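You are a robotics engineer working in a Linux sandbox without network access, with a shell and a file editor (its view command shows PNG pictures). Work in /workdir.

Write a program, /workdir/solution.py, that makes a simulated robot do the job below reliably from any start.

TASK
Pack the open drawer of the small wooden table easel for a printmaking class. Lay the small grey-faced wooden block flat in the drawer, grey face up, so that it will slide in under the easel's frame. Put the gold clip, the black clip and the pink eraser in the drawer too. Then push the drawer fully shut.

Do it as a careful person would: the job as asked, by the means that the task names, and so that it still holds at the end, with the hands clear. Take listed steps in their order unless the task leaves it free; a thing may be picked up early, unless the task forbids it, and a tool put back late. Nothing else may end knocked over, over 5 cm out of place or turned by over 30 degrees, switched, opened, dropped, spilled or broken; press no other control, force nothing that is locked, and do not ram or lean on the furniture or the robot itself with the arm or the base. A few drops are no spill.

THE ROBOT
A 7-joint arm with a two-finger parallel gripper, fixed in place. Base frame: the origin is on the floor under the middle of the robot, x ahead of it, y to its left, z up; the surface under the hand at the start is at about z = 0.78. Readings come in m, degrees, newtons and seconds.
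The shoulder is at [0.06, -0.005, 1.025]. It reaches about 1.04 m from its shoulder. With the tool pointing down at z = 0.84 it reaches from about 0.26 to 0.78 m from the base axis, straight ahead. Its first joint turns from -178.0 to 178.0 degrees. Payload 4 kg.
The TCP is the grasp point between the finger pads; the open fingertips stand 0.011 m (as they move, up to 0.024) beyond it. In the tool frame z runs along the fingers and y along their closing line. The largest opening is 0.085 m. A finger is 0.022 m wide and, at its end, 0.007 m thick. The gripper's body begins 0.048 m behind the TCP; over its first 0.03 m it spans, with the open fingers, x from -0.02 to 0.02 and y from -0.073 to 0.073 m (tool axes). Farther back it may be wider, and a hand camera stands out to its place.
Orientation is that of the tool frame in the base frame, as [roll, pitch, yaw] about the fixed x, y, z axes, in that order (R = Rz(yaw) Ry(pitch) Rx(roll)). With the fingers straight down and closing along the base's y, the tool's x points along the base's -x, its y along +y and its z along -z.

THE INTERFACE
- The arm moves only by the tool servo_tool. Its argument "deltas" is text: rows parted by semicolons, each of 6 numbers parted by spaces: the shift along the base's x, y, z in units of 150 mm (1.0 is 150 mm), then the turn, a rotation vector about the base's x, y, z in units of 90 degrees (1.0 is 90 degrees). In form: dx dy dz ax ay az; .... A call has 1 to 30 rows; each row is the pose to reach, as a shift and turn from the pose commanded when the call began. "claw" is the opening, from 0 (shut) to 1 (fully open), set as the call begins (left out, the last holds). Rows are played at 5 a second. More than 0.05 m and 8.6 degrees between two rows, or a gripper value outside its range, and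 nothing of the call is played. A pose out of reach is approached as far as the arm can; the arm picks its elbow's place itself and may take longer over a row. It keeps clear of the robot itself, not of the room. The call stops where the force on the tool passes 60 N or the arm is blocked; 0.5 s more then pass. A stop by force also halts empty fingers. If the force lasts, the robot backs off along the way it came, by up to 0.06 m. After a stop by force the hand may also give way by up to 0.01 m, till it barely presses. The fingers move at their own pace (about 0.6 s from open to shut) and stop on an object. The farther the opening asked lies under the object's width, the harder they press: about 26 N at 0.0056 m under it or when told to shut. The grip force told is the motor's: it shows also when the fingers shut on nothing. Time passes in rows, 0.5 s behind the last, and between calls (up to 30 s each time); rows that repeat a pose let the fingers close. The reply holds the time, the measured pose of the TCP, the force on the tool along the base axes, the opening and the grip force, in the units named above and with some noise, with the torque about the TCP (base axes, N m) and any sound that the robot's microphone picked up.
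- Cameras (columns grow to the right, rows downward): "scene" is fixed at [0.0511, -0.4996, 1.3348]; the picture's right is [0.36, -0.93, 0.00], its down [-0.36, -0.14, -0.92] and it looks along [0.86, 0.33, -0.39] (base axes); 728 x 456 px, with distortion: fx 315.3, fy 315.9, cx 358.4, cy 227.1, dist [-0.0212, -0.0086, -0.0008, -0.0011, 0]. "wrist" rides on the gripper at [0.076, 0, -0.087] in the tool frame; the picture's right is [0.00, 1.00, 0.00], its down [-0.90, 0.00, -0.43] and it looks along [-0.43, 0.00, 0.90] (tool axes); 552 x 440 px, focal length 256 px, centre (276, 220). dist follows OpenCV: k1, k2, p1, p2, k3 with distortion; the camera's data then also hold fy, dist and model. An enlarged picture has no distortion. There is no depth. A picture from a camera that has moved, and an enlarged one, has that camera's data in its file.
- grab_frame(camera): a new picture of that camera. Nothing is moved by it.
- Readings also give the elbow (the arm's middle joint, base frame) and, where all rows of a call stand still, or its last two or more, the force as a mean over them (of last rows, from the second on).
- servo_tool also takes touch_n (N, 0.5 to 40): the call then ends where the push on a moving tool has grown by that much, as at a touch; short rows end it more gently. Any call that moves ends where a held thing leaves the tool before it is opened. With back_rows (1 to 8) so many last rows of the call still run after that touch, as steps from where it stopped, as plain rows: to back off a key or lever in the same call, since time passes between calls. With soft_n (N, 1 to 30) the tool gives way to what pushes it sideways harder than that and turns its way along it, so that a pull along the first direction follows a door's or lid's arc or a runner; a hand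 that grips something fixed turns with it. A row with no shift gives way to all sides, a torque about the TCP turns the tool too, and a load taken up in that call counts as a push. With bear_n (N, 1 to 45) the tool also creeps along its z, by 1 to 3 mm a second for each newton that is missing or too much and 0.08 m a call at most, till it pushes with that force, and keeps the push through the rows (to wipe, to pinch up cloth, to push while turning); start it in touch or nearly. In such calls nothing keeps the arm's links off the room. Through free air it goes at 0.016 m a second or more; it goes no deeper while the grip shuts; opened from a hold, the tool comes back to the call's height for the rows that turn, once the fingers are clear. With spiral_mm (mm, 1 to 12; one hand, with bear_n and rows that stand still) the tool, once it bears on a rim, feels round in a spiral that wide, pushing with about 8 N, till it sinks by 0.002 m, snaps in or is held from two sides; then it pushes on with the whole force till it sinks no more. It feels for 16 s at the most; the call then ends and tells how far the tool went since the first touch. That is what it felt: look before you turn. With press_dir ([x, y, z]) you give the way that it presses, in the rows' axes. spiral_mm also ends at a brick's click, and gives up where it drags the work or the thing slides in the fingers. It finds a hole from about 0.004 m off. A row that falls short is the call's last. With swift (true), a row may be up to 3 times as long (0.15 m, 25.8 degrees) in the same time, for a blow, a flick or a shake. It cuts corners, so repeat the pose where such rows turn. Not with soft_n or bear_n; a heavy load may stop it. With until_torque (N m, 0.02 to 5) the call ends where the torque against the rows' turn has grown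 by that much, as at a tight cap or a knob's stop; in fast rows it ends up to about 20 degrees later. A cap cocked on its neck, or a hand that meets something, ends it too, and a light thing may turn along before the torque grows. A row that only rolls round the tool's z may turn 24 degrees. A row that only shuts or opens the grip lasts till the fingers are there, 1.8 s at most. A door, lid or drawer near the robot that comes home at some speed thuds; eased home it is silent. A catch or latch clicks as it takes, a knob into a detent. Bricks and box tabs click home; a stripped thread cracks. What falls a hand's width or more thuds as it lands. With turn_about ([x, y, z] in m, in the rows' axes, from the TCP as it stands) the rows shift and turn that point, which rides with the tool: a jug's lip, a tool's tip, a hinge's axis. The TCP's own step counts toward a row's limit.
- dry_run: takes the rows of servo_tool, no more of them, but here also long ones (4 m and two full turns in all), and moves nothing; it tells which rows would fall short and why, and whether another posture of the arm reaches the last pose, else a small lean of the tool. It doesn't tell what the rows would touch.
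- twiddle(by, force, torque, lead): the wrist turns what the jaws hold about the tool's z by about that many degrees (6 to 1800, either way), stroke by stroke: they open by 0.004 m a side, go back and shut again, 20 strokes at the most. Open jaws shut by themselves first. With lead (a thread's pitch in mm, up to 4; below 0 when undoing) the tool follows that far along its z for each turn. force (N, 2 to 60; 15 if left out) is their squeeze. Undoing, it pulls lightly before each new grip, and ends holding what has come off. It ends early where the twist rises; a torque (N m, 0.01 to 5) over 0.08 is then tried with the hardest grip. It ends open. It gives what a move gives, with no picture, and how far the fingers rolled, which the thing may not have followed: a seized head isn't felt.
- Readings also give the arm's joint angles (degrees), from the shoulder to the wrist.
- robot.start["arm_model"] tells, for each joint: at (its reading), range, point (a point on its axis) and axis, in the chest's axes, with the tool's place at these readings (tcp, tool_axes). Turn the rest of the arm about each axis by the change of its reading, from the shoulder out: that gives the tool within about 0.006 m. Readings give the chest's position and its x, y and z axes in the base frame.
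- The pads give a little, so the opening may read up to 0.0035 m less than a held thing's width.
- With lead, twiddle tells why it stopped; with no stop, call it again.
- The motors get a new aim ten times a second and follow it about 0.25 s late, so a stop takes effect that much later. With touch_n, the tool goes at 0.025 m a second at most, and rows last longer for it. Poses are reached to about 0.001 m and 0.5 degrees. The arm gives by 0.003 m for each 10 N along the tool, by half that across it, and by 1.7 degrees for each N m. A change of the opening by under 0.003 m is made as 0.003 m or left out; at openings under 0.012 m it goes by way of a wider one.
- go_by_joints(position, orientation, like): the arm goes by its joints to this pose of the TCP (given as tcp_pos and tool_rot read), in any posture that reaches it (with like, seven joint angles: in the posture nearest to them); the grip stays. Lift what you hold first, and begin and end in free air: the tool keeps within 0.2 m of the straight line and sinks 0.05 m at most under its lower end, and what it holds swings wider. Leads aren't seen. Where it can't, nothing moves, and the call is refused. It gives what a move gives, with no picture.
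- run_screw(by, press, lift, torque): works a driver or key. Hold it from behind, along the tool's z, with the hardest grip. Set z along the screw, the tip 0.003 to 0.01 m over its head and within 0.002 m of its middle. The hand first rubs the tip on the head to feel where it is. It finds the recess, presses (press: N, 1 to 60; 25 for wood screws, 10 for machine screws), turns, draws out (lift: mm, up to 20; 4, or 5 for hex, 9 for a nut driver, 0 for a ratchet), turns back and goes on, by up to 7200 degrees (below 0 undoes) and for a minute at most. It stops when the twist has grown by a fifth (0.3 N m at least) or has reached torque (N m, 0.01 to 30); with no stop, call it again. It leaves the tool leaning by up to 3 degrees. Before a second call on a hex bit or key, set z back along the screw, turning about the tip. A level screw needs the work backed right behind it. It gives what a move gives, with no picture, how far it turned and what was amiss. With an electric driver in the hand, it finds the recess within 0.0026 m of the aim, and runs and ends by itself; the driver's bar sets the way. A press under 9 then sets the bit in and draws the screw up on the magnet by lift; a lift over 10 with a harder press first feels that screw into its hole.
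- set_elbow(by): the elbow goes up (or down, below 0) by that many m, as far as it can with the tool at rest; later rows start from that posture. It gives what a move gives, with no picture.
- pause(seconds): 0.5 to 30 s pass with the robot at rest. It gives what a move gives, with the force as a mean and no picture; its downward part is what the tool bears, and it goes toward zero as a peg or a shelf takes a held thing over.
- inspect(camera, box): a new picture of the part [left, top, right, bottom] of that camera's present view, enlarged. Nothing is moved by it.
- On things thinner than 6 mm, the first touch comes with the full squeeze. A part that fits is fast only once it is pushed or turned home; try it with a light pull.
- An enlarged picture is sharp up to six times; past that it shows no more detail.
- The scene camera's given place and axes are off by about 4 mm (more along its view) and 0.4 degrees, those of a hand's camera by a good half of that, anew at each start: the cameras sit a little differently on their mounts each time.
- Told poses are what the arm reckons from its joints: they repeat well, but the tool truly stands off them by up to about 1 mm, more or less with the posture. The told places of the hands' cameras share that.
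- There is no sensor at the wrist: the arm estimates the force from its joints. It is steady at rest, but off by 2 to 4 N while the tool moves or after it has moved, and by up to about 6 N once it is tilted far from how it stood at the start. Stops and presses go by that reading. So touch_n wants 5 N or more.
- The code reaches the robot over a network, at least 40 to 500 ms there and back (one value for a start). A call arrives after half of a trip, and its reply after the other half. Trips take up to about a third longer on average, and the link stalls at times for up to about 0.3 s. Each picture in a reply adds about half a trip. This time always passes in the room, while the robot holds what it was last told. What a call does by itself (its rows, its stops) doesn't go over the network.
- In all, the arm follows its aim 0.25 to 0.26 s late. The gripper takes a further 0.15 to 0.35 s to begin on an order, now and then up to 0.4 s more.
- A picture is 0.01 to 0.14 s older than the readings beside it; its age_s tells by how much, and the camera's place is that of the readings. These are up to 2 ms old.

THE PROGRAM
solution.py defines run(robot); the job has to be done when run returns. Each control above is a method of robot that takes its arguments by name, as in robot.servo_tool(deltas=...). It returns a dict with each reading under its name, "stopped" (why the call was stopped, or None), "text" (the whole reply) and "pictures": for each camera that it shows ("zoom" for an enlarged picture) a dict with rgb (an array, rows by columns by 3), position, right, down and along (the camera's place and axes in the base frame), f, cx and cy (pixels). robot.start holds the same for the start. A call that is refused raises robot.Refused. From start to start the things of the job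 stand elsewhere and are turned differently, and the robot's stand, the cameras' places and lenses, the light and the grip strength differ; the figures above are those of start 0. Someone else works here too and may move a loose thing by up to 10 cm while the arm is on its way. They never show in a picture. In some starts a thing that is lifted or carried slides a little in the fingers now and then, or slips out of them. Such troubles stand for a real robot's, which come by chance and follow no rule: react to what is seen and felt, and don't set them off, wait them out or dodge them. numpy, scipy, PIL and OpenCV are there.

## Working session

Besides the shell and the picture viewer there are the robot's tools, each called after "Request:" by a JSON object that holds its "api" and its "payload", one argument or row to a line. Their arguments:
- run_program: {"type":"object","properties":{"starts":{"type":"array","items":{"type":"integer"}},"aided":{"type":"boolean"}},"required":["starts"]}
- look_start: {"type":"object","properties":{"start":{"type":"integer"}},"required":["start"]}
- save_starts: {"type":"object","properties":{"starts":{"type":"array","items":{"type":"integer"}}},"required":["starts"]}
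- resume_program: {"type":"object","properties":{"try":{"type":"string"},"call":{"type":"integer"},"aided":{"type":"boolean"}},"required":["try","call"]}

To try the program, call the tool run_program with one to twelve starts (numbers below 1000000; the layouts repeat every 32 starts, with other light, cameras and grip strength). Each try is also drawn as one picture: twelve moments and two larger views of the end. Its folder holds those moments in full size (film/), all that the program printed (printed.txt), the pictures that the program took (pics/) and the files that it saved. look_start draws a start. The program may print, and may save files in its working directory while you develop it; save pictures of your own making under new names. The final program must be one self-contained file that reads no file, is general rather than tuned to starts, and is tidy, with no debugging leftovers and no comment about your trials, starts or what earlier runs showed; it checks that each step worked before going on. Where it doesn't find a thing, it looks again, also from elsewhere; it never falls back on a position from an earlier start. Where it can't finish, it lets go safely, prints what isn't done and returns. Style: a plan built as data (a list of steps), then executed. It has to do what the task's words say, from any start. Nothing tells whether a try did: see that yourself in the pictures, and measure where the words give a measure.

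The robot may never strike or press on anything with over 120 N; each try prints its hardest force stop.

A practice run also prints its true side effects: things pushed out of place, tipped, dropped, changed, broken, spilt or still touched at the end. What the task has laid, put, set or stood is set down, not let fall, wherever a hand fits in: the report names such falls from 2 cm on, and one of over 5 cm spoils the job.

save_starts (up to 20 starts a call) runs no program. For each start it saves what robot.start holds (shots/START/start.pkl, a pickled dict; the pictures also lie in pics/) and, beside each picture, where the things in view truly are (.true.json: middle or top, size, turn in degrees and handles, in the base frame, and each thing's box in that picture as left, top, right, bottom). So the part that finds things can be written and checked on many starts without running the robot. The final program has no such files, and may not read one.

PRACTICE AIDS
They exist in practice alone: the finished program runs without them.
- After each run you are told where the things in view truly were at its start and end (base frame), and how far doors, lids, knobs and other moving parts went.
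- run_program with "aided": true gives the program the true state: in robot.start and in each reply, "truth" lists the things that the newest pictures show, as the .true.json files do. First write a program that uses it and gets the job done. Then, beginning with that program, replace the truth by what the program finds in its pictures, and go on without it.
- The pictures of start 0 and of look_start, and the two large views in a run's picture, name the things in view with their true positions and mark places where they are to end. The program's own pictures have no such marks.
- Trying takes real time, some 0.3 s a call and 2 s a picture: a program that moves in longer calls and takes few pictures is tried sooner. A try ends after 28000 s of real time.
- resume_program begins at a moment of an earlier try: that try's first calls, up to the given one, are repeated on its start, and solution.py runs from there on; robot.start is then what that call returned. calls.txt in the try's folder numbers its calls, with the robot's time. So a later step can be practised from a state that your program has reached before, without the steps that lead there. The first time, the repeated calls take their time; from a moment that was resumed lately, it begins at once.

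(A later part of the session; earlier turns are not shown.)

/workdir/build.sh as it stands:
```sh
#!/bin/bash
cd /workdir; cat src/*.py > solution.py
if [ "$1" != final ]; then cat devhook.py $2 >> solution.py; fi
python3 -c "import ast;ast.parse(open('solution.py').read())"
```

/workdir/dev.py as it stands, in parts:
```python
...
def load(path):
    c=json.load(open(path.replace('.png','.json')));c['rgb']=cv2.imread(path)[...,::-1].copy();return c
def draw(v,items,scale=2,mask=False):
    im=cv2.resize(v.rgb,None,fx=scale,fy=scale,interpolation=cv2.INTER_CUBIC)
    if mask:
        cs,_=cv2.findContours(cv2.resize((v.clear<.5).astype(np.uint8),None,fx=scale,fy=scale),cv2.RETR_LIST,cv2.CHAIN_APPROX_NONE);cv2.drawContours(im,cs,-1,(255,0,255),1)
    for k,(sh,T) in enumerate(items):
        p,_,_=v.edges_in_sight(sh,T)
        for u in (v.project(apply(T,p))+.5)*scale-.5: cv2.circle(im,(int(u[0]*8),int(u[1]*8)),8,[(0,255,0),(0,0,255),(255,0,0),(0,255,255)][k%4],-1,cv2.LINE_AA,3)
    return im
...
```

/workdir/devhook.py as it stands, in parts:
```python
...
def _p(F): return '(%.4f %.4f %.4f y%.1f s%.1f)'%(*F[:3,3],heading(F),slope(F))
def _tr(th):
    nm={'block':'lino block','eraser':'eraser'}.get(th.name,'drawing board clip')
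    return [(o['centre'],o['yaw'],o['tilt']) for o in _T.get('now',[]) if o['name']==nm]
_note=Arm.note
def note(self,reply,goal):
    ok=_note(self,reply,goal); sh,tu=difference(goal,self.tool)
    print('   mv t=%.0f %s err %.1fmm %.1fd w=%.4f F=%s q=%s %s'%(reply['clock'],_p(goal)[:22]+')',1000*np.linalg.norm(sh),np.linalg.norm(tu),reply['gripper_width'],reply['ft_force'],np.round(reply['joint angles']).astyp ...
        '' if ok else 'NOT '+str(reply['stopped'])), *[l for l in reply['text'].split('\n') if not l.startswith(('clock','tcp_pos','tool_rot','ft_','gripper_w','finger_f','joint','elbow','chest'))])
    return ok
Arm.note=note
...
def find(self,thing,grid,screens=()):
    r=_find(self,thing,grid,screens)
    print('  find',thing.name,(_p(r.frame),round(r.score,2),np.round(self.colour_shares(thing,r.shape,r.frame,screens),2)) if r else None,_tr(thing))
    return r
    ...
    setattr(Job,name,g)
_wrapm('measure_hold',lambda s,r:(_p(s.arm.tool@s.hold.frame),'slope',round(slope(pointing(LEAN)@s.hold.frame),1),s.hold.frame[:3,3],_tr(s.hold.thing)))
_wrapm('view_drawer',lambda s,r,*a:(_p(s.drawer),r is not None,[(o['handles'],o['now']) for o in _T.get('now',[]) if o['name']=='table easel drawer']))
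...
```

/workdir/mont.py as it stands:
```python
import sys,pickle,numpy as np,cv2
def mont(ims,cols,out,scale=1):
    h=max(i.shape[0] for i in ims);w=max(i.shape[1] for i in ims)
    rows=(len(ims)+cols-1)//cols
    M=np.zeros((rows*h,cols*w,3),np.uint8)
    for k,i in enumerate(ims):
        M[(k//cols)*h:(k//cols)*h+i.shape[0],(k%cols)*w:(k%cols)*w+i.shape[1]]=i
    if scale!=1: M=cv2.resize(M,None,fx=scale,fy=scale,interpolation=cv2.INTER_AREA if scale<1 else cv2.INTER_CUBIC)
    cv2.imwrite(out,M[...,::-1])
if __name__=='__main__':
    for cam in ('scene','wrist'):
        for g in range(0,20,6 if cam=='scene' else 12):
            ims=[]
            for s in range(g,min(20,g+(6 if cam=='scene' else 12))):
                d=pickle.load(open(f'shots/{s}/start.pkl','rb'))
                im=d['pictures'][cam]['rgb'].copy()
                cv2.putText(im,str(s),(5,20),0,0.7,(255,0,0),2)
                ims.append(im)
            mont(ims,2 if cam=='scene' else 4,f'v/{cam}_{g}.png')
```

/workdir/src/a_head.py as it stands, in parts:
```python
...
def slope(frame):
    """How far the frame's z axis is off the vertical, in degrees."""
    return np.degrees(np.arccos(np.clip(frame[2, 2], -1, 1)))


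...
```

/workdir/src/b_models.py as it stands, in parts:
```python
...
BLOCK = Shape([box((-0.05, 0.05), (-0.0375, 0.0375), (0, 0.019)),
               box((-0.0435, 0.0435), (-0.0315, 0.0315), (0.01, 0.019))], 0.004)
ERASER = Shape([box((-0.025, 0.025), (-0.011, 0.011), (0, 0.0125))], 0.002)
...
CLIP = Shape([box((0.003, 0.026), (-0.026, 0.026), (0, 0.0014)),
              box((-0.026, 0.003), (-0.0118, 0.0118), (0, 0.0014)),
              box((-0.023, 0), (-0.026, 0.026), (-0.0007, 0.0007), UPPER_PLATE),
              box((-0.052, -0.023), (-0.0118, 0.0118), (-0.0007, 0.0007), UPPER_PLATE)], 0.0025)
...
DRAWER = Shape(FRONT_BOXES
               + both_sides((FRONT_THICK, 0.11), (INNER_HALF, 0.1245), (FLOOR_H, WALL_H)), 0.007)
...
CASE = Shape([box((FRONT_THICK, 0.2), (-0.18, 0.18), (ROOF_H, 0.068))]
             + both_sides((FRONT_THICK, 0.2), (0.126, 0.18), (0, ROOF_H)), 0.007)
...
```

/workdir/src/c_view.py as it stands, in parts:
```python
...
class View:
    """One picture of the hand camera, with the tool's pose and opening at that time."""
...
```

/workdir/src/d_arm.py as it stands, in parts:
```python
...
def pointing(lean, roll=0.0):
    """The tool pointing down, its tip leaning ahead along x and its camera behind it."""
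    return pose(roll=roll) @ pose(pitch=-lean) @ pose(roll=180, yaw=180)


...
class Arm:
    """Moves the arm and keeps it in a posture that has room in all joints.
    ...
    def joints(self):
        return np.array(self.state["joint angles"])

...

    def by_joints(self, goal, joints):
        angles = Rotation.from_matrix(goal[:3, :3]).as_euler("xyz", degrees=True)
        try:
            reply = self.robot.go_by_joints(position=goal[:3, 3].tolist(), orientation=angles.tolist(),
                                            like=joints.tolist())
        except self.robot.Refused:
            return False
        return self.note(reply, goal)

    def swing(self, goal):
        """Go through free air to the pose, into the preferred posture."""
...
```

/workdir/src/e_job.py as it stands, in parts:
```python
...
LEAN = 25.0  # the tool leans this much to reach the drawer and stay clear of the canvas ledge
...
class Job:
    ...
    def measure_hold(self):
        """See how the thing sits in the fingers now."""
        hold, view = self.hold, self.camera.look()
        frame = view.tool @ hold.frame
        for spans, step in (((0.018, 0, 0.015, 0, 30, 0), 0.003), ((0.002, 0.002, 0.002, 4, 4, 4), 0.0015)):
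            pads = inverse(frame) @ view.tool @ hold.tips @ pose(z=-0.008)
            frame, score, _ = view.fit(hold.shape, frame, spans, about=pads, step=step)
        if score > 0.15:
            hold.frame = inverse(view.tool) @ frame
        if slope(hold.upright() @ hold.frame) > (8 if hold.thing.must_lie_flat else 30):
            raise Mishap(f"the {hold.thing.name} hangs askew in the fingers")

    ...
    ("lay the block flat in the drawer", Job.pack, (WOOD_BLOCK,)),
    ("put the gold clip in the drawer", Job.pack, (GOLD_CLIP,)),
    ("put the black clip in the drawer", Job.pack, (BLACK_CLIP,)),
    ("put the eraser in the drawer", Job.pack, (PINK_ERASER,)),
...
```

View /workdir/runs/007_start0/film.png

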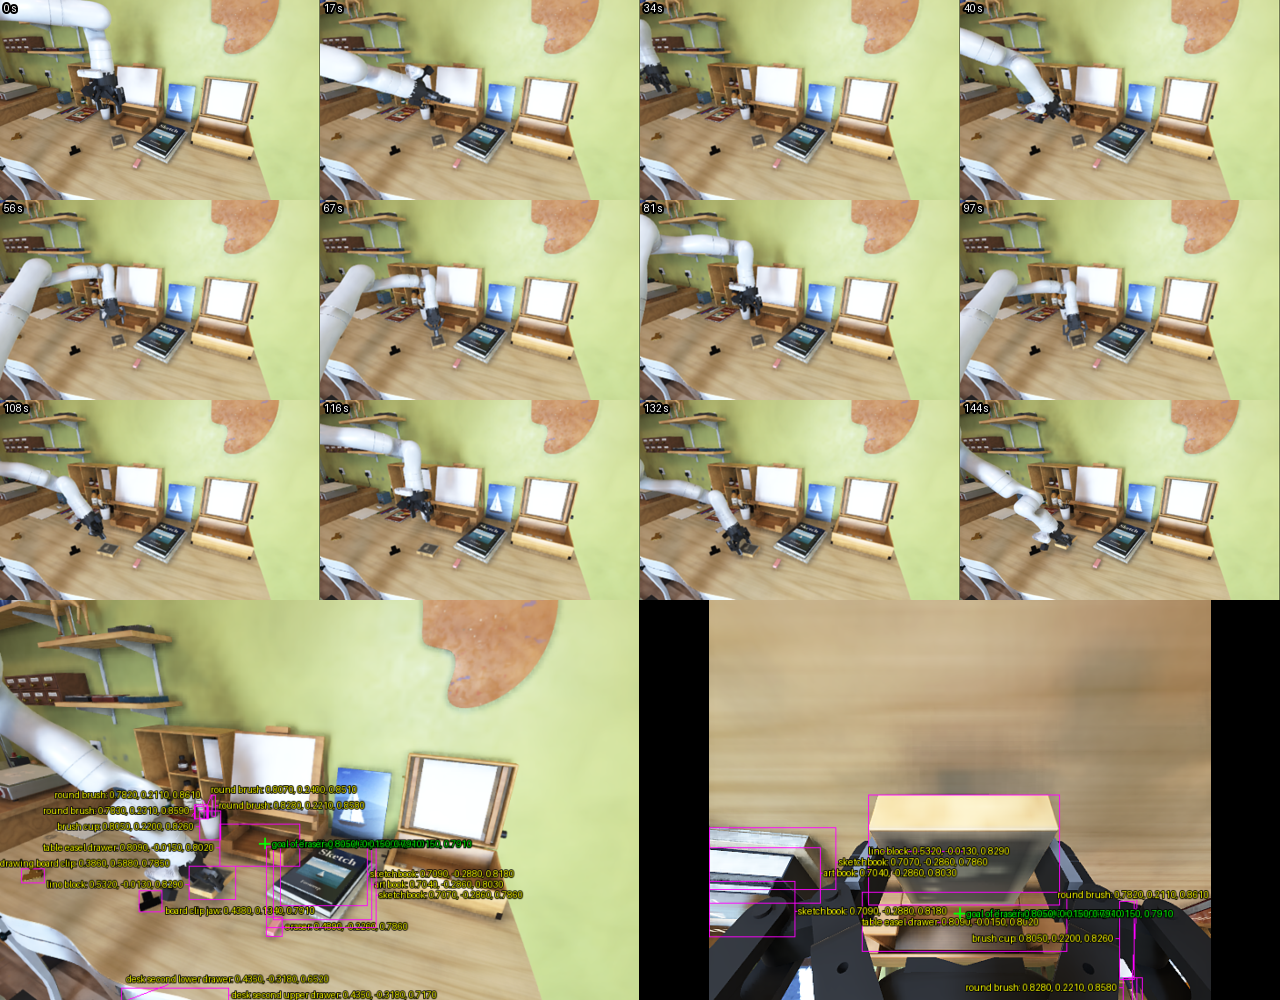

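```bash
cd /workdir && cat > lg.py <<'E'
from dev import *
def logof(run):
    L=pickle.load(open(glob.glob(f'/workdir/runs/{run}*/log.pkl')[0],'rb'))
    return L
def viewof(e,mask=True):
    p=dict(e['pic']);p['rgb']=cv2.imdecode(p['rgb'],1)
    return View(p,e['tool'],e['opening'] if mask else None,e['err'])
NM={'block':'lino block','eraser':'eraser','gold clip':'drawing board clip','black clip':'drawing board clip'}
SH={'block':BLOCK,'eraser':ERASER,'gold clip':CLIP,'black clip':CLIP}
def items(e):
    it=[]
    if e['hold']: it.append((SH[e['hold'][0]],e['tool']@e['hold'][1]))
    for k,f in {**e['table'],**e['inside']}.items(): it.append((SH[k],f))
    if e['drawer'] is not None: it.append((DRAWER,e['drawer']))
    if e['case'] is not None: it.append((CASE,e['case']))
    return it
def sheet(ims,name,cols=2):
    h=max(i.shape[0] for i in ims);w=max(i.shape[1] for i in ims);rows=(len(ims)+cols-1)//cols
    S=np.zeros((h*rows,w*cols,3),np.uint8)
    for k,i in enumerate(ims): S[k//cols*h:k//cols*h+i.shape[0],k%cols*w:k%cols*w+i.shape[1]]=i
    cv2.imwrite(f'/workdir/v/{name}.png',S[...,::-1])
if __name__=='__main__':
    L=logof(sys.argv[1]);ks=[int(a) for a in sys.argv[2].split(',')];sc=float(sys.argv[3]) if len(sys.argv)>3 else 1.3
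    ims=[]
    for k in ks:
        e=L[k];n=dict(L[min(k+1,len(L)-1)]);n['tool']=e['tool']
        im=draw(viewof(e),items(n) if len(sys.argv)<5 else [],sc);cv2.putText(im,f"{k} {e['who']}",(5,20),0,.6,(255,255,255),2);ims.append(im)
    sheet(ims,'s',2 if len(ims)<=4 else 3)
E
python3 lg.py 007 3,4,5,12; cat runs/007_start0/calls.txt | head -12; python3 -c "
from lg import *
L=logof('007');print(L[1]['err'])"
```

```text
1 1.7 s servo_tool
2 10.4 s go_by_joints
3 17.0 s go_by_joints
4 24.9 s go_by_joints
5 25.2 s grab_frame
6 26.6 s go_by_joints
7 26.8 s grab_frame
8 33.9 s go_by_joints
9 34.2 s grab_frame
10 40.5 s go_by_joints
11 42.4 s servo_tool
12 42.7 s grab_frame
[-0.0022 -0.0013  0.0003]
```

View /workdir/v/s.png

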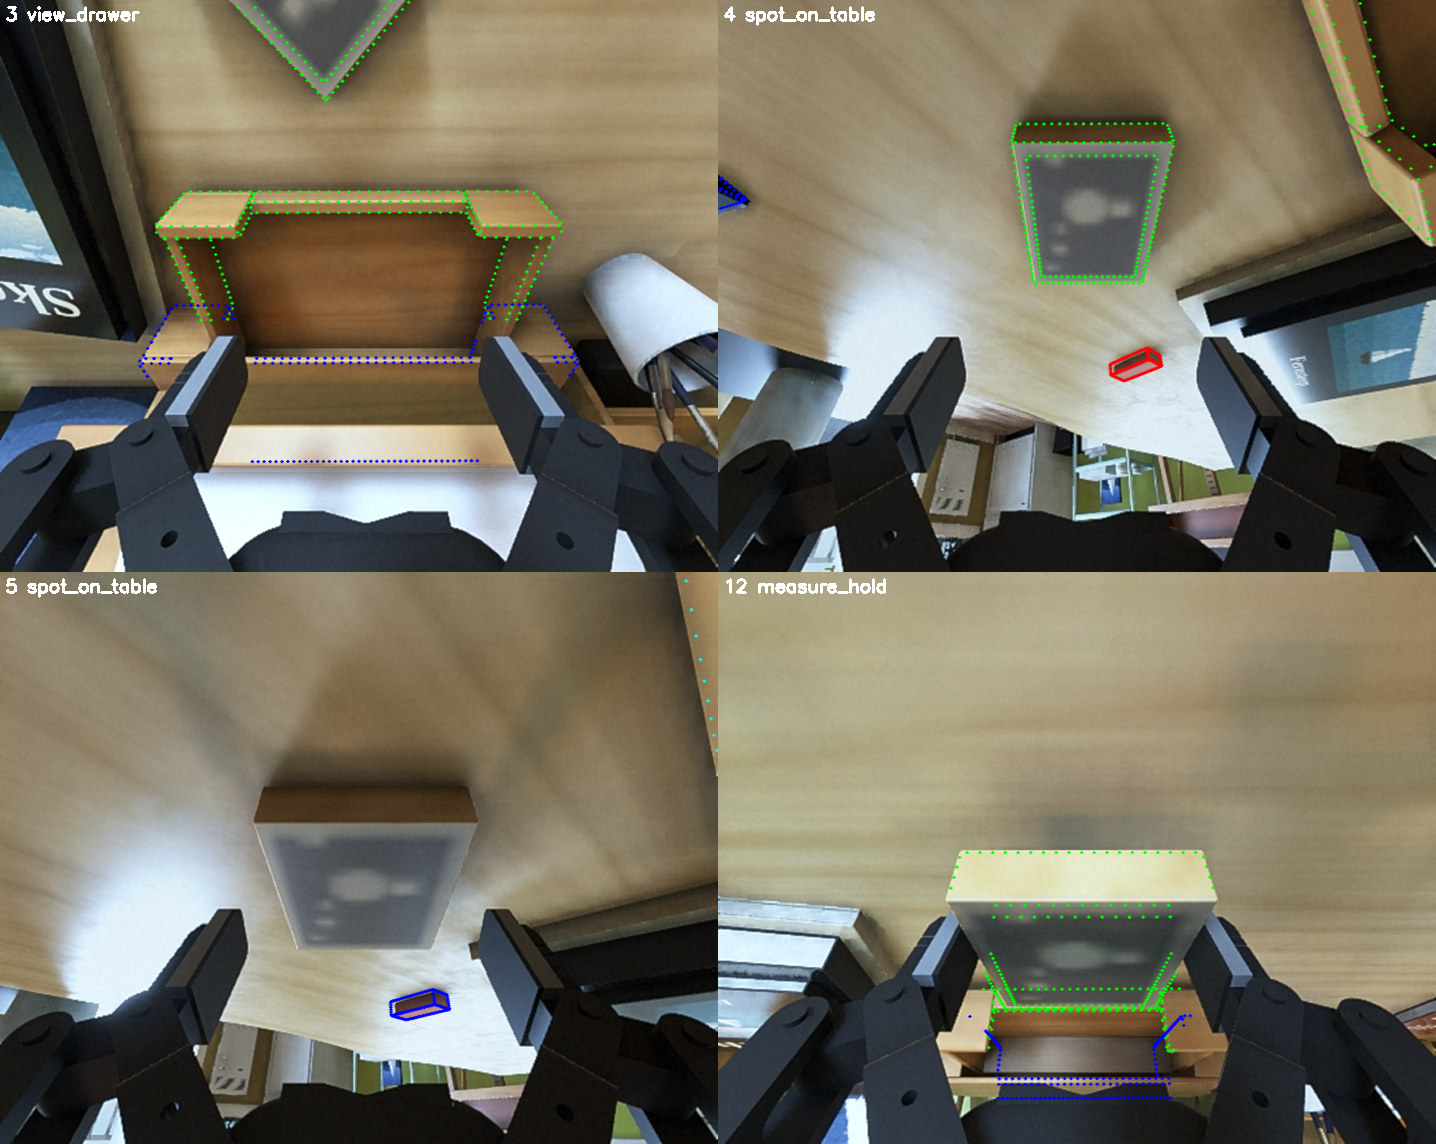

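```bash
cd /workdir && python3 - <<'E'
s=open('src/e_job.py').read()
s=s.replace("((0.002, 0.002, 0.002, 4, 4, 4), 0.0015)","((0.002, 0.002, 0.002, 0, 3, 0), 0.001)")
open('src/e_job.py','w').write(s)
s=open('devhook.py').read()
s=s.replace("def note(self,reply,goal):","""def by_joints(self, goal, joints):
    angles = Rotation.from_matrix(goal[:3, :3]).as_euler("xyz", degrees=True)
    try:
        reply = self.robot.go_by_joints(position=goal[:3, 3].tolist(), orientation=angles.tolist(), like=joints.tolist())
    except self.robot.Refused as e:
        print('   REFUSED',_p(goal),np.round(joints),e)
        return False
    return self.note(reply, goal)
Arm.by_joints=by_joints
def note(self,reply,goal):""")
s=s.replace("""'' if ok else 'NOT '+str(reply['stopped'])), *[l for l in reply['text'].split('\\n') if not l.startswith(('clock','tcp_pos','tool_rot','ft_','gripper_w','finger_f','joint','elbow','chest'))])""",
"""'' if ok else 'NOT'), *[l for l in reply['text'].split('\\n') if not l.startswith(('mean force','clock','tcp_pos','tool_rot','ft_','gripper_w','finger_f','joint','elbow','chest'))])""")
s=s.replace("round(r.score,2)","float(round(r.score,2))").replace("round(slope(pointing(LEAN)@s.hold.frame),1)","float(round(slope(pointing(LEAN)@s.hold.frame),1))")
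open('devhook.py','w').write(s)
E
./build.sh
```

```text
(no output)
```

Request:
{"api": "run_program", "payload": {
  "starts": [0],
  "aided": true
}}

```text
start 0: the program ran to its end; ended at 252 s after 123 calls; force stops 0; side effects: lino block was let fall 4 cm into its place; picture: runs/008_start0/film.png
truly, at the start (base frame, m): lino block middle [0.593, -0.043, 0.789], turned -135.0 degrees; table easel drawer compartment top [0.805, -0.015, 0.791], turned -90.0 degrees; drawing board clip middle [0.386, 0.588, 0.785], turned -45.0 degrees; drawing board clip middle [0.441, 0.139, 0.785], turned -30.0 degrees; eraser middle [0.489, -0.226, 0.786], turned -178.0 degrees; table easel drawer middle [0.809, -0.015, 0.802], slid to 0.11 (shut 0.0, open 0.12); sketchbook middle [0.709, -0.288, 0.818], turned -101.0 degrees; desk second upper drawer middle [0.435, -0.318, 0.717], slid to 0.0 (shut 0.0, open 0.336); board clip jaw middle [0.438, 0.134, 0.791], turned to -0.0 degrees (shut 0.0, open 28.0); art book middle [0.704, -0.286, 0.803], turned -103.0 degrees; sketchbook middle [0.707, -0.286, 0.786], turned -101.0 degrees
truly, at the end (base frame, m): lino block middle [0.531, -0.018, 0.789], turned 1.0 degrees; table easel drawer compartment top [0.805, -0.015, 0.791], turned -90.0 degrees; drawing board clip middle [0.386, 0.588, 0.785], turned -45.0 degrees; eraser middle [0.489, -0.226, 0.786], turned -178.0 degrees; table easel drawer middle [0.809, -0.015, 0.802], slid to 0.11 (shut 0.0, open 0.12); board clip jaw middle [0.438, 0.134, 0.791], turned to -0.0 degrees (shut 0.0, open 28.0); art book middle [0.704, -0.286, 0.803], turned -103.0 degrees; sketchbook middle [0.709, -0.288, 0.818], turned -101.0 degrees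; sketchbook middle [0.707, -0.286, 0.786], turned -101.0 degrees; desk second upper drawer middle [0.435, -0.318, 0.717], slid to 0.0 (shut 0.0, open 0.336); round brush middle [0.782, 0.211, 0.861], turned 145.0 degrees; round brush middle [0.783, 0.231, 0.859], turned 168.0 degrees; brush cup middle [0.805, 0.22, 0.826], turned 180.0 degrees; desk second lower drawer middle [0.435, -0.318, 0.652], slid to 0.0 (shut 0.0, open 0.336); round brush middle [0.807, 0.24, 0.851], turned 169.0 degrees; round brush middle [0.828, 0.221, 0.858], turned 133.0 degrees
truly, parts that move: table easel drawer slides from 0 (shut) to 120 (open) mm: 110 at the start, 110 to 110 on the way, 110 at the end; desk second upper drawer slides from 0 (shut) to 336 (open) mm: 0 at the start, 0 to 0 on the way, 0 at the end; board clip jaw turns from 0 (shut) to 28 (open) degrees: -0 at the start, -0 to -0 on the way, -0 at the end; board clip jaw turns from 0 (shut) to 28 (open) degrees: -0 at the start, -0 to -0 on the way, -0 at the end; desk first upper drawer slides from 0 (shut) to 336 (open) mm: 0 at the start, 0 to 0 on the way, 0 at the end; board clip jaw turns from 0 (shut) to 28 (open) degrees: -0 at the start, -0 to -0 on the way, -0 at the end; desk first lower drawer slides from 0 (shut) to 336 (open) mm: 0 at the start, 0 to 0 on the way, 0 at the end; desk second lower drawer slides from 0 (shut) to 336 (open) mm: 0 at the start, 0 to 0 on the way, 0 at the end
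mv t=225 (0.5053 -0.0148 0.9005) err 0.2mm 0.4d w=0.0853 F=[2.9, 1.0, 0.3] q=[36, 22, 52, 126, 119, -27, 68] 
  look 22 spot_on_table
  find block ('(0.5304 -0.0139 0.7800 y4.4 s0.0)', 0.38, array([0.79, 1.  ])) [([0.529, -0.014, 0.789], 5.0, 0)]
   mv t=227 (0.5062 -0.0157 0.8305) err 0.6mm 0.3d w=0.0853 F=[2.1, 0.3, 1.6] q=[24, 31, 38, 130, 86, -23, 100] 
  look 23 spot_on_table
  find block ('(0.5311 -0.0132 0.7800 y5.0 s0.0)', 0.31, array([0.7, 1. ])) [([0.529, -0.014, 0.789], 5.0, 0)]
   mv t=230 (0.5069 -0.0153 0.8005) err 0.2mm 0.1d w=0.0853 F=[1.5, 1.0, 0.9] q=[23, 37, 39, 132, 73, -27, 113] 
   mv t=232 (0.5069 -0.0153 0.8005) err 0.2mm 0.1d w=0.0752 F=[1.7, 0.7, 1.0] q=[23, 37, 39, 132, 73, -27, 113] 
   mv t=234 (0.5069 -0.0153 0.8405) err 0.7mm 0.1d w=0.0752 F=[1.2, 0.7, -3.2] q=[24, 29, 38, 130, 92, -22, 95] 
   mv t=236 (0.5099 -0.0139 0.8405) err 0.6mm 0.2d w=0.0752 F=[1.9, 0.2, -2.5] q=[24, 29, 38, 129, 92, -22, 94] 
   mv t=237 (0.5099 -0.0139 0.8407) err 0.1mm 0.2d w=0.0752 F=[0.1, 1.4, -0.9] q=[25, 29, 38, 129, 92, -21, 91] 
   mv t=238 (0.5099 -0.0139 0.8407) err 0.3mm 0.2d w=0.0752 F=[-0.1, -1.8, -0.2] q=[26, 29, 38, 129, 92, -19, 88] 
   mv t=240 (0.5099 -0.0139 0.8407) err 0.3mm 0.2d w=0.0752 F=[1.6, -1.1, -1.7] q=[36, 34, 53, 130, 91, -29, 88] 
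  look 24 measure_hold
  measure_hold ('(0.5250 -0.0138 0.7959 y-0.1 s30.6)', 'slope', 30.5, array([0.005 , 0.    , 0.0468]), [([0.532, -0.014, 0.829], 0.0, 0)])
The block hangs askew in the fingers; trying again
   mv t=242 (0.5077 -0.0139 0.8787) err 0.5mm 0.1d w=0.0752 F=[1.5, 0.2, -0.7] q=[42, 30, 61, 138, 69, -32, 111] 
   mv t=246 (0.5077 -0.0139 0.8367) err 0.6mm 0.1d w=0.0752 F=[-0.1, 0.7, 0.1] q=[39, 40, 60, 140, 58, -42, 119] 
   mv t=248 (0.5077 -0.0139 0.8367) err 0.3mm 0.1d w=0.0812 F=[0.2, 0.5, 1.3] q=[39, 40, 60, 140, 58, -42, 119] 
   mv t=249 (0.5077 -0.0139 0.8667) err 0.4mm 0.1d w=0.0812 F=[2.0, 0.0, -2.7] q=[41, 32, 60, 138, 65, -34, 114] 
   mv t=251 (0.5077 -0.0139 0.8800) err 0.7mm 0.1d w=0.0812 F=[0.4, -0.2, -1.1] q=[42, 29, 61, 137, 70, -31, 110] 
  withdraw 0.11249999999999993
   mv t=252 (0.5077 -0.0139 0.8800) err 0.3mm 0.1d w=0.0812 F=[0.4, -0.2, -1.4] q=[42, 29, 61, 138, 70, -31, 111] 
  withdraw 0.11249999999999993
Stopped: the block would not go into the drawer. Not done: lay the block flat in the drawer; put the gold clip in the drawer; put the black clip in the drawer; put the eraser in the drawer; check that everything is in the drawer; push the drawer shut
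```

```bash
cd /workdir && grep -v "^   mv.*\] $" runs/008_start0/printed.txt | cut -c1-230 | head -80; python3 lg.py 008 6,9,12,24
```

```text
   REFUSED (0.4800 0.0000 1.0800 y180.0 s170.0) [ 63.  23.  90.  94. 152. -77.  30.] it found no way there; nothing moved
  look 0 calibrate
Done: get the arm and the camera ready
  look 1 survey
  find block ('(0.5934 -0.0415 0.7800 y45.0 s0.0)', 0.41, array([0.82, 1.  ])) [([0.593, -0.043, 0.789], -135.0, 0)]
  find gold clip None [([0.386, 0.588, 0.785], -45.0, 0), ([0.441, 0.139, 0.785], -30.0, 0)]
  find black clip ('(0.4406 0.1408 0.7800 y-120.3 s0.0)', 0.49, array([0.92, 1.  ])) [([0.386, 0.588, 0.785], -45.0, 0), ([0.441, 0.139, 0.785], -30.0, 0)]
  find eraser ('(0.4888 -0.2248 0.7800 y1.9 s0.0)', 0.37, array([0.79, 1.  ])) [([0.489, -0.226, 0.786], -178.0, 0)]
  look 2 survey
  find block ('(0.5918 -0.0391 0.7800 y45.5 s0.0)', 0.3, array([0.68, 1.  ])) [([0.593, -0.043, 0.789], -135.0, 0)]
  find gold clip ('(0.3846 0.5905 0.7800 y-134.0 s0.0)', 0.34, array([0.92, 1.  ])) [([0.386, 0.588, 0.785], -45.0, 0), ([0.441, 0.139, 0.785], -30.0, 0)]
  find black clip None [([0.386, 0.588, 0.785], -45.0, 0), ([0.441, 0.139, 0.785], -30.0, 0)]
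  find eraser None [([0.489, -0.226, 0.786], -178.0, 0)]
Done: find the things
  look 3 view_drawer
  view_drawer ('(0.7162 -0.0141 0.7800 y-0.1 s0.0)', True, [([[0.715, -0.015, 0.798]], 0.11)])
  withdraw 0.11249999999999993
Done: measure the drawer
  choose_grasp (0.075, array([180.,  25.,  -0.]))
  look 4 spot_on_table
  find block ('(0.5911 -0.0443 0.7800 y45.2 s0.0)', 0.31, array([0.8, 1. ])) [([0.593, -0.043, 0.789], -135.0, 0)]
  look 5 spot_on_table
  find block ('(0.5301 0.0090 0.7800 y48.3 s0.0)', 0.2, array([0.57, 0.93])) [([0.533, 0.011, 0.789], -132.0, 0)]
The block lies elsewhere than expected; trying again
  withdraw 0.11249999999999993
  choose_grasp (0.075, array([180.,  25.,  -0.]))
  look 6 spot_on_table
  find block ('(0.5305 0.0091 0.7800 y48.2 s0.0)', 0.31, array([0.78, 1.  ])) [([0.533, 0.011, 0.789], -132.0, 0)]
  look 7 spot_on_table
  find block ('(0.5307 0.0090 0.7800 y48.5 s0.0)', 0.25, array([0.69, 0.98])) [([0.533, 0.011, 0.789], -132.0, 0)]
  look 8 measure_hold
  measure_hold ('(0.5189 -0.0138 0.7933 y179.5 s32.1)', 'slope', 32.2, array([ 0.0119, -0.    ,  0.0468]), [([0.531, -0.014, 0.829], -1.0, 0)])
The block hangs askew in the fingers; trying again
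  withdraw 0.11249999999999993
  look 9 spot_on_table
  find block ('(0.5317 -0.0142 0.7800 y3.8 s0.0)', 0.43, array([0.91, 1.  ])) [([0.531, -0.015, 0.789], 4.0, 0)]
  choose_grasp (0.075, array([180.,  25., 180.]))
  look 10 spot_on_table
  find block ('(0.5320 -0.0148 0.7800 y3.8 s0.0)', 0.38, array([0.78, 1.  ])) [([0.531, -0.015, 0.789], 4.0, 0)]
  look 11 spot_on_table
  find block ('(0.5328 -0.0150 0.7800 y4.1 s0.0)', 0.3, array([0.7, 1. ])) [([0.531, -0.015, 0.789], 4.0, 0)]
  look 12 measure_hold
  measure_hold ('(0.5242 -0.0130 0.7938 y-0.0 s34.0)', 'slope', 33.8, array([0.0071, 0.0002, 0.0488]), [([0.533, -0.014, 0.83], 0.0, 0)])
The block hangs askew in the fingers; trying again
  withdraw 0.11249999999999993
  look 13 spot_on_table
  find block ('(0.5279 -0.0125 0.7800 y-4.7 s0.0)', 0.44, array([0.92, 1.  ])) [([0.528, -0.013, 0.789], -5.0, 0)]
  choose_grasp (0.075, array([180.,  25., 180.]))
  look 14 spot_on_table
  find block ('(0.5285 -0.0135 0.7800 y-4.7 s0.0)', 0.37, array([0.8, 1. ])) [([0.528, -0.013, 0.789], -5.0, 0)]
  look 15 spot_on_table
  find block ('(0.5289 -0.0137 0.7800 y-4.7 s0.0)', 0.3, array([0.71, 1.  ])) [([0.528, -0.013, 0.789], -5.0, 0)]
  look 16 measure_hold
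  measure_hold ('(0.5231 -0.0148 0.7945 y-0.0 s33.6)', 'slope', 33.4, array([ 0.0073, -0.0008,  0.0472]), [([0.533, -0.014, 0.829], 0.0, 0)])
The block hangs askew in the fingers; trying again
   mv t=169 (0.5077 -0.0139 0.8828) err 0.8mm 0.3d w=0.0308 F=[1.9, 1.3, 0.5] q=[42, 28, 61, 137, 71, -30, 109] NOT stopped in row 4: the held thing left the tool; the commanded pose is now the measured one
The block slipped out of the fingers
  withdraw 0.11249999999999993
  look 17 spot_on_table
  find block ('(0.5317 -0.0133 0.7800 y0.9 s0.0)', 0.44, array([0.91, 1.  ])) [([0.531, -0.014, 0.789], 1.0, 0)]
  choose_grasp (0.075, array([180.,  25., 180.]))
  look 18 spot_on_table
  find block ('(0.5324 -0.0138 0.7800 y1.2 s0.0)', 0.37, array([0.79, 1.  ])) [([0.531, -0.014, 0.789], 1.0, 0)]
  look 19 spot_on_table
  find block ('(0.5332 -0.0136 0.7800 y1.8 s0.0)', 0.3, array([0.71, 1.  ])) [([0.531, -0.014, 0.789], 1.0, 0)]
  look 20 measure_hold
  measure_hold ('(0.5232 -0.0137 0.7943 y0.3 s33.5)', 'slope', 33.4, array([0.0072, 0.0001, 0.048 ]), [([0.532, -0.014, 0.829], 0.0, 0)])
The block hangs askew in the fingers; trying again
  withdraw 0.11249999999999993
  look 21 spot_on_table
  find block ('(0.5295 -0.0131 0.7800 y4.1 s0.0)', 0.42, array([0.92, 1.  ])) [([0.529, -0.014, 0.789], 5.0, 0)]
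  choose_grasp (0.075, array([180.,  25., 180.]))
  look 22 spot_on_table
  find block ('(0.5304 -0.0139 0.7800 y4.4 s0.0)', 0.38, array([0.79, 1.  ])) [([0.529, -0.014, 0.789], 5.0, 0)]
  look 23 spot_on_table
  find block ('(0.5311 -0.0132 0.7800 y5.0 s0.0)', 0.31, array([0.7, 1. ])) [([0.529, -0.014, 0.789], 5.0, 0)]
  look 24 measure_hold
  measure_hold ('(0.5250 -0.0138 0.7959 y-0.1 s30.6)', 'slope', 30.5, array([0.005 , 0.    , 0.0468]), [([0.532, -0.014, 0.829], 0.0, 0)])
The block hangs askew in the fingers; trying again
  withdraw 0.11249999999999993
```

View /workdir/v/s.png

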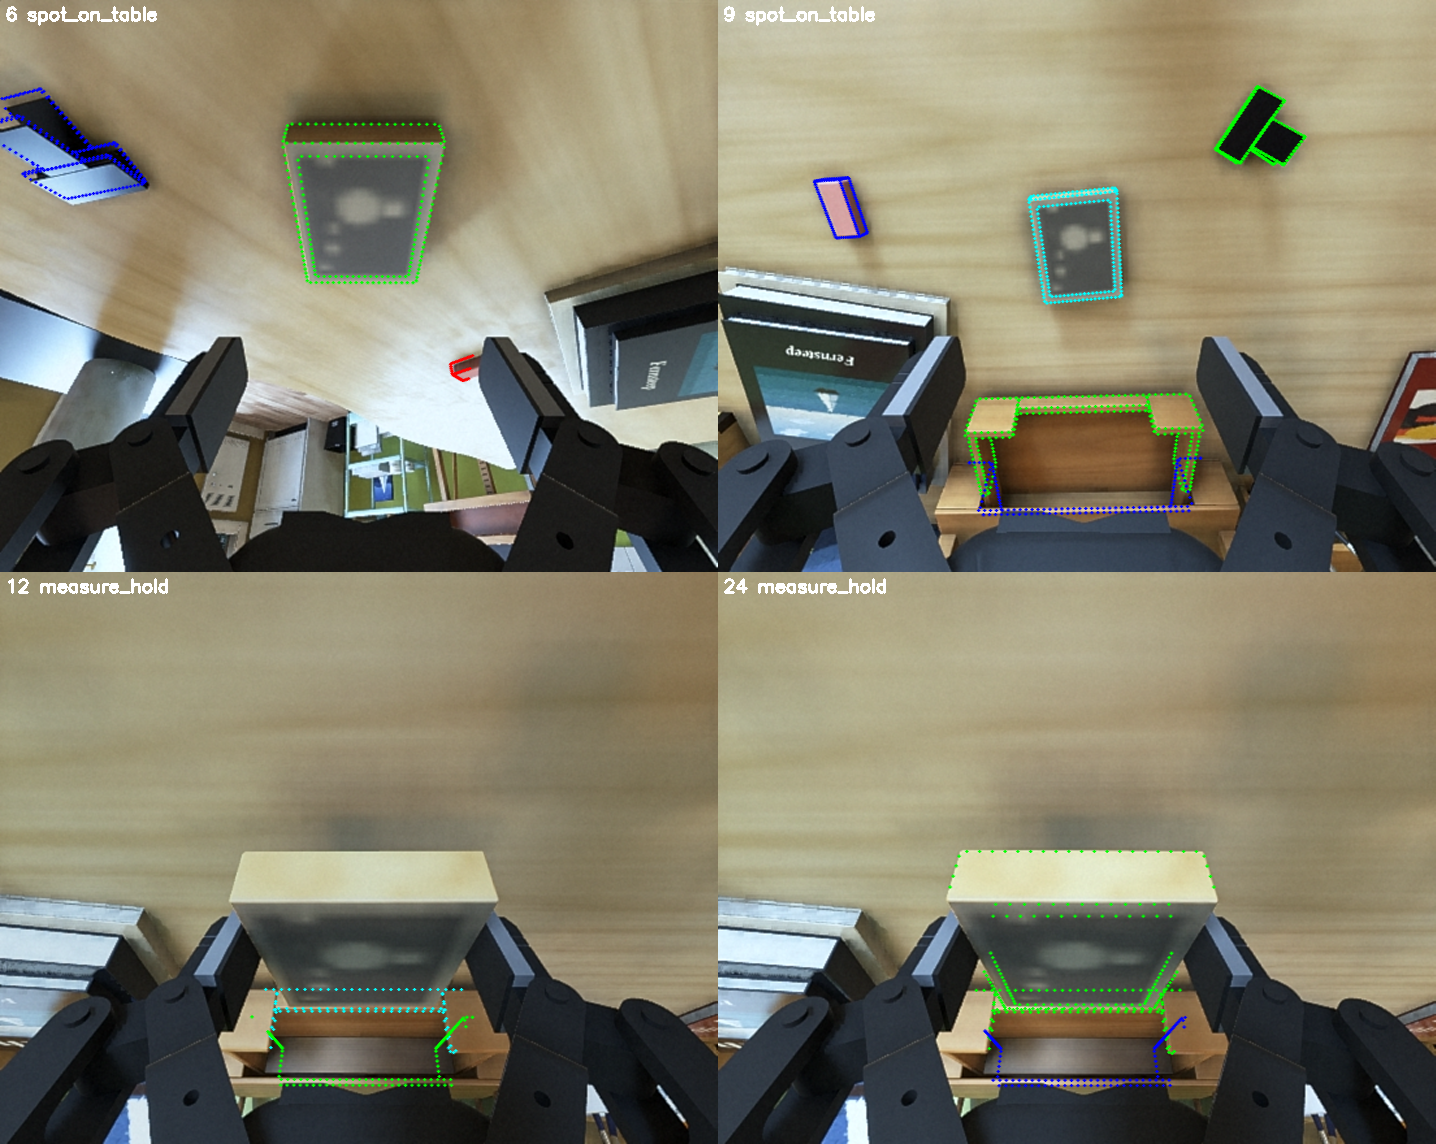

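```bash
cd /workdir && python3 - <<'E'
s=open('src/e_job.py').read()
s=s.replace("(((0.018, 0, 0.015, 0, 30, 0), 0.003), ((0.002, 0.002, 0.002, 0, 3, 0), 0.001))","(((0.001, 0.001, 0.001, 0, 1, 0), 0.0005),)")
open('src/e_job.py','w').write(s)
E
./build.sh
```

```text
(no output)
```

Request:
{"api": "run_program", "payload": {
  "starts": [0,1],
  "aided": true
}}

```text
start 0: the program ran to its end; ended at 321 s after 121 calls; force stops 0; side effects: none; picture: runs/009_start0/film.png
truly, at the start (base frame, m): lino block middle [0.593, -0.043, 0.789], turned -135.0 degrees; table easel drawer compartment top [0.805, -0.015, 0.791], turned -90.0 degrees; drawing board clip middle [0.386, 0.588, 0.785], turned -45.0 degrees; drawing board clip middle [0.441, 0.139, 0.785], turned -30.0 degrees; eraser middle [0.489, -0.226, 0.786], turned -178.0 degrees; table easel drawer middle [0.809, -0.015, 0.802], slid to 0.11 (shut 0.0, open 0.12); sketchbook middle [0.709, -0.288, 0.818], turned -101.0 degrees; desk second upper drawer middle [0.435, -0.318, 0.717], slid to 0.0 (shut 0.0, open 0.336); board clip jaw middle [0.438, 0.134, 0.791], turned to -0.0 degrees (shut 0.0, open 28.0); art book middle [0.704, -0.286, 0.803], turned -103.0 degrees; sketchbook middle [0.707, -0.286, 0.786], turned -101.0 degrees
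truly, at the end (base frame, m): lino block middle [0.809, -0.014, 0.8], turned 0.0 degrees; table easel drawer compartment top [0.805, -0.015, 0.791], turned -90.0 degrees; drawing board clip middle [0.767, 0.057, 0.796], turned -90.0 degrees; drawing board clip middle [0.441, 0.139, 0.785], turned -30.0 degrees; eraser middle [0.489, -0.226, 0.786], turned -178.0 degrees; table easel drawer middle [0.809, -0.015, 0.802], slid to 0.11 (shut 0.0, open 0.12); board clip jaw middle [0.438, 0.134, 0.791], turned to -0.0 degrees (shut 0.0, open 28.0); desk first upper drawer middle [0.436, 0.39, 0.717], slid to 0.0 (shut 0.0, open 0.336); round brush middle [0.782, 0.211, 0.861], turned 145.0 degrees; round brush middle [0.783, 0.231, 0.859], turned 168.0 degrees; board clip jaw middle [0.76, 0.057, 0.801], turned to -0.0 degrees (shut 0.0, open 28.0); desk first lower drawer middle [0.436, 0.39, 0.652], slid to 0.0 (shut 0.0, open 0.336); round brush middle [0.807, 0.24, 0.851], turned 169.0 degrees; brush cup middle [0.805, 0.22, 0.826], turned 180.0 degrees; round brush middle [0.822, 0.238, 0.861], turned 153.0 degrees; round brush middle [0.828, 0.221, 0.858], turned 133.0 degrees
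truly, parts that move: table easel drawer slides from 0 (shut) to 120 (open) mm: 110 at the start, 110 to 110 on the way, 110 at the end; desk second upper drawer slides from 0 (shut) to 336 (open) mm: 0 at the start, 0 to 0 on the way, 0 at the end; board clip jaw turns from 0 (shut) to 28 (open) degrees: -0 at the start, -0 to -0 on the way, -0 at the end; board clip jaw turns from 0 (shut) to 28 (open) degrees: -0 at the start, -0 to -0 on the way, -0 at the end; desk first upper drawer slides from 0 (shut) to 336 (open) mm: 0 at the start, 0 to 0 on the way, 0 at the end; board clip jaw turns from 0 (shut) to 28 (open) degrees: -0 at the start, -0 to -0 on the way, -0 at the end; desk first lower drawer slides from 0 (shut) to 336 (open) mm: 0 at the start, 0 to 0 on the way, 0 at the end; desk second lower drawer slides from 0 (shut) to 336 (open) mm: 0 at the start, 0 to 0 on the way, 0 at the end
 trying again
   mv t=273 (0.4524 0.1621 0.9109 ) err 0.3mm 0.2d w=0.0552 F=[0.9, -1.7, 3.2] q=[61, 49, 57, 83, 160, -84, -124] 
  withdraw 0.11250057246545264
   mv t=275 (0.4524 0.1621 0.9109 ) err 0.4mm 0.2d w=0.0853 F=[0.9, -1.8, 3.2] q=[61, 49, 57, 83, 160, -84, -124] 
   mv t=283 (0.4215 0.1342 1.0000 ) err 0.3mm 0.3d w=0.0853 F=[0.3, -0.4, 0.8] q=[70, 22, 68, 102, 158, -71, 25] 
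  look 25 spot_on_table
  find black clip ('(0.4397 0.1408 0.7800 y-119.0 s0.0)', 0.43, array([0.88, 1.  ])) [([0.767, 0.057, 0.796], -90.0, 0), ([0.441, 0.139, 0.785], -30.0, 0)]
  choose_grasp (0.0236, array([180.,  25., 180.]))
   mv t=286 (0.4215 0.1342 1.0000 ) err 0.2mm 0.3d w=0.0552 F=[0.1, -0.3, 1.1] q=[70, 22, 68, 102, 158, -71, 25] 
   mv t=295 (0.4515 0.1620 0.9109 ) err 0.6mm 0.1d w=0.0552 F=[-0.2, -0.3, 1.3] q=[62, 48, 57, 84, 160, -84, -123] 
  look 26 spot_on_table
  find black clip None [([0.767, 0.057, 0.796], -90.0, 0), ([0.441, 0.139, 0.785], -30.0, 0)]
The black clip is not where it was; trying again
   mv t=296 (0.4515 0.1620 0.9109 ) err 0.6mm 0.1d w=0.0552 F=[-0.3, -0.4, 1.5] q=[62, 48, 57, 84, 160, -84, -123] 
  withdraw 0.11250057246545264
   mv t=299 (0.4515 0.1620 0.9109 ) err 0.6mm 0.1d w=0.0853 F=[-0.4, -0.4, 1.3] q=[62, 48, 57, 84, 160, -84, -123] 
   mv t=307 (0.4210 0.1338 1.0000 ) err 0.5mm 0.3d w=0.0853 F=[0.7, -1.1, 1.3] q=[70, 21, 68, 102, 159, -71, 24] 
  look 27 spot_on_table
  find black clip ('(0.4400 0.1413 0.7800 y-119.6 s0.0)', 0.44, array([0.9, 1. ])) [([0.767, 0.057, 0.796], -90.0, 0), ([0.441, 0.139, 0.785], -30.0, 0)]
  choose_grasp (0.0236, array([180.,  25., 180.]))
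   mv t=310 (0.4210 0.1338 1.0000 ) err 0.3mm 0.3d w=0.0552 F=[0.7, -1.3, 1.3] q=[70, 22, 68, 102, 159, -71, 24] 
   mv t=318 (0.4520 0.1624 0.9109 ) err 0.6mm 0.2d w=0.0552 F=[0.5, -1.7, 2.5] q=[61, 48, 57, 83, 160, -84, -124] 
  look 28 spot_on_table
  find black clip None [([0.767, 0.057, 0.796], -90.0, 0), ([0.441, 0.139, 0.785], -30.0, 0)]
The black clip is not where it was; trying again
   mv t=320 (0.4520 0.1624 0.9109 ) err 0.6mm 0.2d w=0.0552 F=[0.4, -1.8, 2.5] q=[61, 48, 57, 83, 160, -84, -124] 
  withdraw 0.11250057246545264
   mv t=321 (0.4520 0.1624 0.9109 ) err 0.6mm 0.2d w=0.0552 F=[0.6, -1.8, 2.4] q=[61, 48, 57, 83, 160, -84, -124] 
  withdraw 0.11250057246545264
Stopped: the black clip would not go into the drawer. Not done: put the black clip in the drawer; put the eraser in the drawer; check that everything is in the drawer; push the drawer shut

start 1: the program ran to its end; ended at 230 s after 99 calls; force stops 0; side effects: none; picture: runs/009_start1/film.png
truly, at the start (base frame, m): lino block middle [0.547, 0.016, 0.789], turned 88.0 degrees; table easel drawer compartment top [0.805, 0.035, 0.791], turned -90.0 degrees; drawing board clip middle [0.411, 0.496, 0.785], turned 70.0 degrees; drawing board clip middle [0.393, 0.221, 0.785], turned -103.0 degrees; eraser middle [0.286, -0.261, 0.786], turned 6.0 degrees; table easel drawer middle [0.809, 0.035, 0.802], slid to 0.11 (shut 0.0, open 0.12); desk second upper drawer middle [0.435, -0.268, 0.717], slid to 0.0 (shut 0.0, open 0.336); sketchbook middle [0.709, -0.238, 0.818], turned -101.0 degrees; art book middle [0.704, -0.236, 0.803], turned -103.0 degrees; sketchbook middle [0.707, -0.236, 0.786], turned -101.0 degrees; desk second lower drawer middle [0.435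, -0.268, 0.652], slid to 0.0 (shut 0.0, open 0.336); board clip jaw middle [0.387, 0.223, 0.791], turned to -0.0 degrees (shut 0.0, open 28.0)
truly, at the end (base frame, m): lino block middle [0.808, 0.034, 0.8], turned 0.0 degrees; table easel drawer compartment top [0.805, 0.035, 0.791], turned -90.0 degrees; drawing board clip middle [0.393, 0.221, 0.785], turned -103.0 degrees; eraser middle [0.286, -0.261, 0.786], turned 6.0 degrees; table easel drawer middle [0.809, 0.035, 0.802], slid to 0.11 (shut 0.0, open 0.12); board clip jaw middle [0.387, 0.223, 0.791], turned to -0.0 degrees (shut 0.0, open 28.0); desk first upper drawer middle [0.436, 0.44, 0.717], slid to 0.0 (shut 0.0, open 0.336); desk first lower drawer middle [0.436, 0.44, 0.652], slid to 0.0 (shut 0.0, open 0.336); round brush middle [0.782, 0.261, 0.861], turned 145.0 degrees; round brush middle [0.783, 0.281, 0.859], turned 168.0 degrees; round brush middle [0.793, 0.252, 0.852], turned -169.0 degrees; board clip jaw middle [0.759, 0.105, 0.801], turned to -0.0 degrees (shut 0.0, open 28.0); round brush middle [0.793, 0.289, 0.855], turned 159.0 degrees; round brush middle [0.8, 0.245, 0.855], turned -179.0 degrees; round brush middle [0.807, 0.29, 0.851], turned 169.0 degrees; brush cup middle [0.805, 0.27, 0.826], turned 180.0 degrees
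truly, parts that move: table easel drawer slides from 0 (shut) to 120 (open) mm: 110 at the start, 110 to 110 on the way, 110 at the end; desk second upper drawer slides from 0 (shut) to 336 (open) mm: 0 at the start, 0 to 0 on the way, 0 at the end; desk second lower drawer slides from 0 (shut) to 336 (open) mm: 0 at the start, 0 to 0 on the way, 0 at the end; board clip jaw turns from 0 (shut) to 28 (open) degrees: -0 at the start, -0 to -0 on the way, -0 at the end; board clip jaw turns from 0 (shut) to 28 (open) degrees: -0 at the start, -0 to -0 on the way, -0 at the end; board clip jaw turns from 0 (shut) to 28 (open) degrees: -0 at the start, -0 to -0 on the way, -0 at the end; desk first upper drawer slides from 0 (shut) to 336 (open) mm: 0 at the start, 0 to 0 on the way, 0 at the end; desk first lower drawer slides from 0 (shut) to 336 (open) mm: 0 at the start, 0 to 0 on the way, 0 at the end
 -157, -76, 117] 
   mv t=206 (0.3955 0.2420 0.9109 ) err 0.5mm 0.3d w=0.0556 F=[1.0, -1.4, 0.2] q=[-29, 35, -70, 121, -147, -30, 18] 
  look 23 spot_on_table
  find black clip ('(0.3932 0.2243 0.7800 y166.1 s0.0)', 0.42, array([0.97, 0.92])) [([0.765, 0.105, 0.796], -90.0, 0), ([0.393, 0.221, 0.785], -103.0, 0)]
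The black clip lies elsewhere than expected; trying again
   mv t=208 (0.3955 0.2420 0.9109 ) err 0.4mm 0.3d w=0.0556 F=[1.0, -1.5, 0.2] q=[-29, 35, -70, 121, -147, -30, 18] 
  withdraw 0.11224856928966431
  choose_grasp (0.0236, array([180.,  25., 180.]))
   mv t=209 (0.3955 0.2420 0.9109 ) err 0.4mm 0.3d w=0.0556 F=[0.9, -1.5, 0.2] q=[-29, 35, -70, 121, -147, -30, 18] 
   mv t=215 (0.4167 0.2185 0.9109 ) err 0.5mm 0.3d w=0.0556 F=[0.1, -0.4, -0.9] q=[-9, 51, -58, 84, -159, -80, 117] 
  look 24 spot_on_table
  find black clip ('(0.3895 0.2234 0.7800 y166.1 s0.0)', 0.3, array([0.91, 0.81])) [([0.765, 0.105, 0.796], -90.0, 0), ([0.393, 0.221, 0.785], -103.0, 0)]
   mv t=218 (0.4130 0.2176 0.8409 ) err 0.8mm 0.3d w=0.0556 F=[-0.4, -0.1, 1.1] q=[-8, 56, -54, 89, -155, -71, 117] 
  look 25 spot_on_table
  find black clip ('(0.3944 0.2382 0.7800 y-103.3 s0.0)', 0.1, array([0.57, 0.74])) [([0.765, 0.105, 0.796], -90.0, 0), ([0.393, 0.221, 0.785], -103.0, 0)]
The black clip lies elsewhere than expected; trying again
   mv t=220 (0.4130 0.2176 0.8800 ) err 0.3mm 0.3d w=0.0556 F=[-0.9, 0.0, -0.8] q=[-9, 53, -57, 87, -157, -76, 117] 
  withdraw 0.11224856928966431
  choose_grasp (0.0236, array([180.,  25.,  -0.]))
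   mv t=221 (0.4130 0.2176 0.8800 ) err 0.4mm 0.3d w=0.0556 F=[-0.8, -0.1, -0.8] q=[-9, 53, -57, 87, -157, -76, 117] 
   mv t=227 (0.3953 0.2419 0.9109 ) err 0.7mm 0.1d w=0.0556 F=[0.8, -1.7, -0.6] q=[-29, 35, -71, 121, -147, -30, 18] 
  look 26 spot_on_table
  find black clip ('(0.3931 0.2238 0.7800 y166.1 s0.0)', 0.43, array([0.97, 0.93])) [([0.765, 0.105, 0.796], -90.0, 0), ([0.393, 0.221, 0.785], -103.0, 0)]
The black clip lies elsewhere than expected; trying again
   mv t=229 (0.3953 0.2419 0.9109 ) err 0.6mm 0.1d w=0.0556 F=[0.8, -1.7, -0.6] q=[-29, 35, -71, 121, -147, -30, 18] 
  withdraw 0.11224856928966431
   mv t=230 (0.3953 0.2419 0.9109 ) err 0.6mm 0.1d w=0.0556 F=[0.8, -1.8, -0.6] q=[-29, 35, -71, 121, -147, -30, 18] 
  withdraw 0.11224856928966431
Stopped: the black clip would not go into the drawer. Not done: put the black clip in the drawer; put the eraser in the drawer; check that everything is in the drawer; push the drawer shut
```

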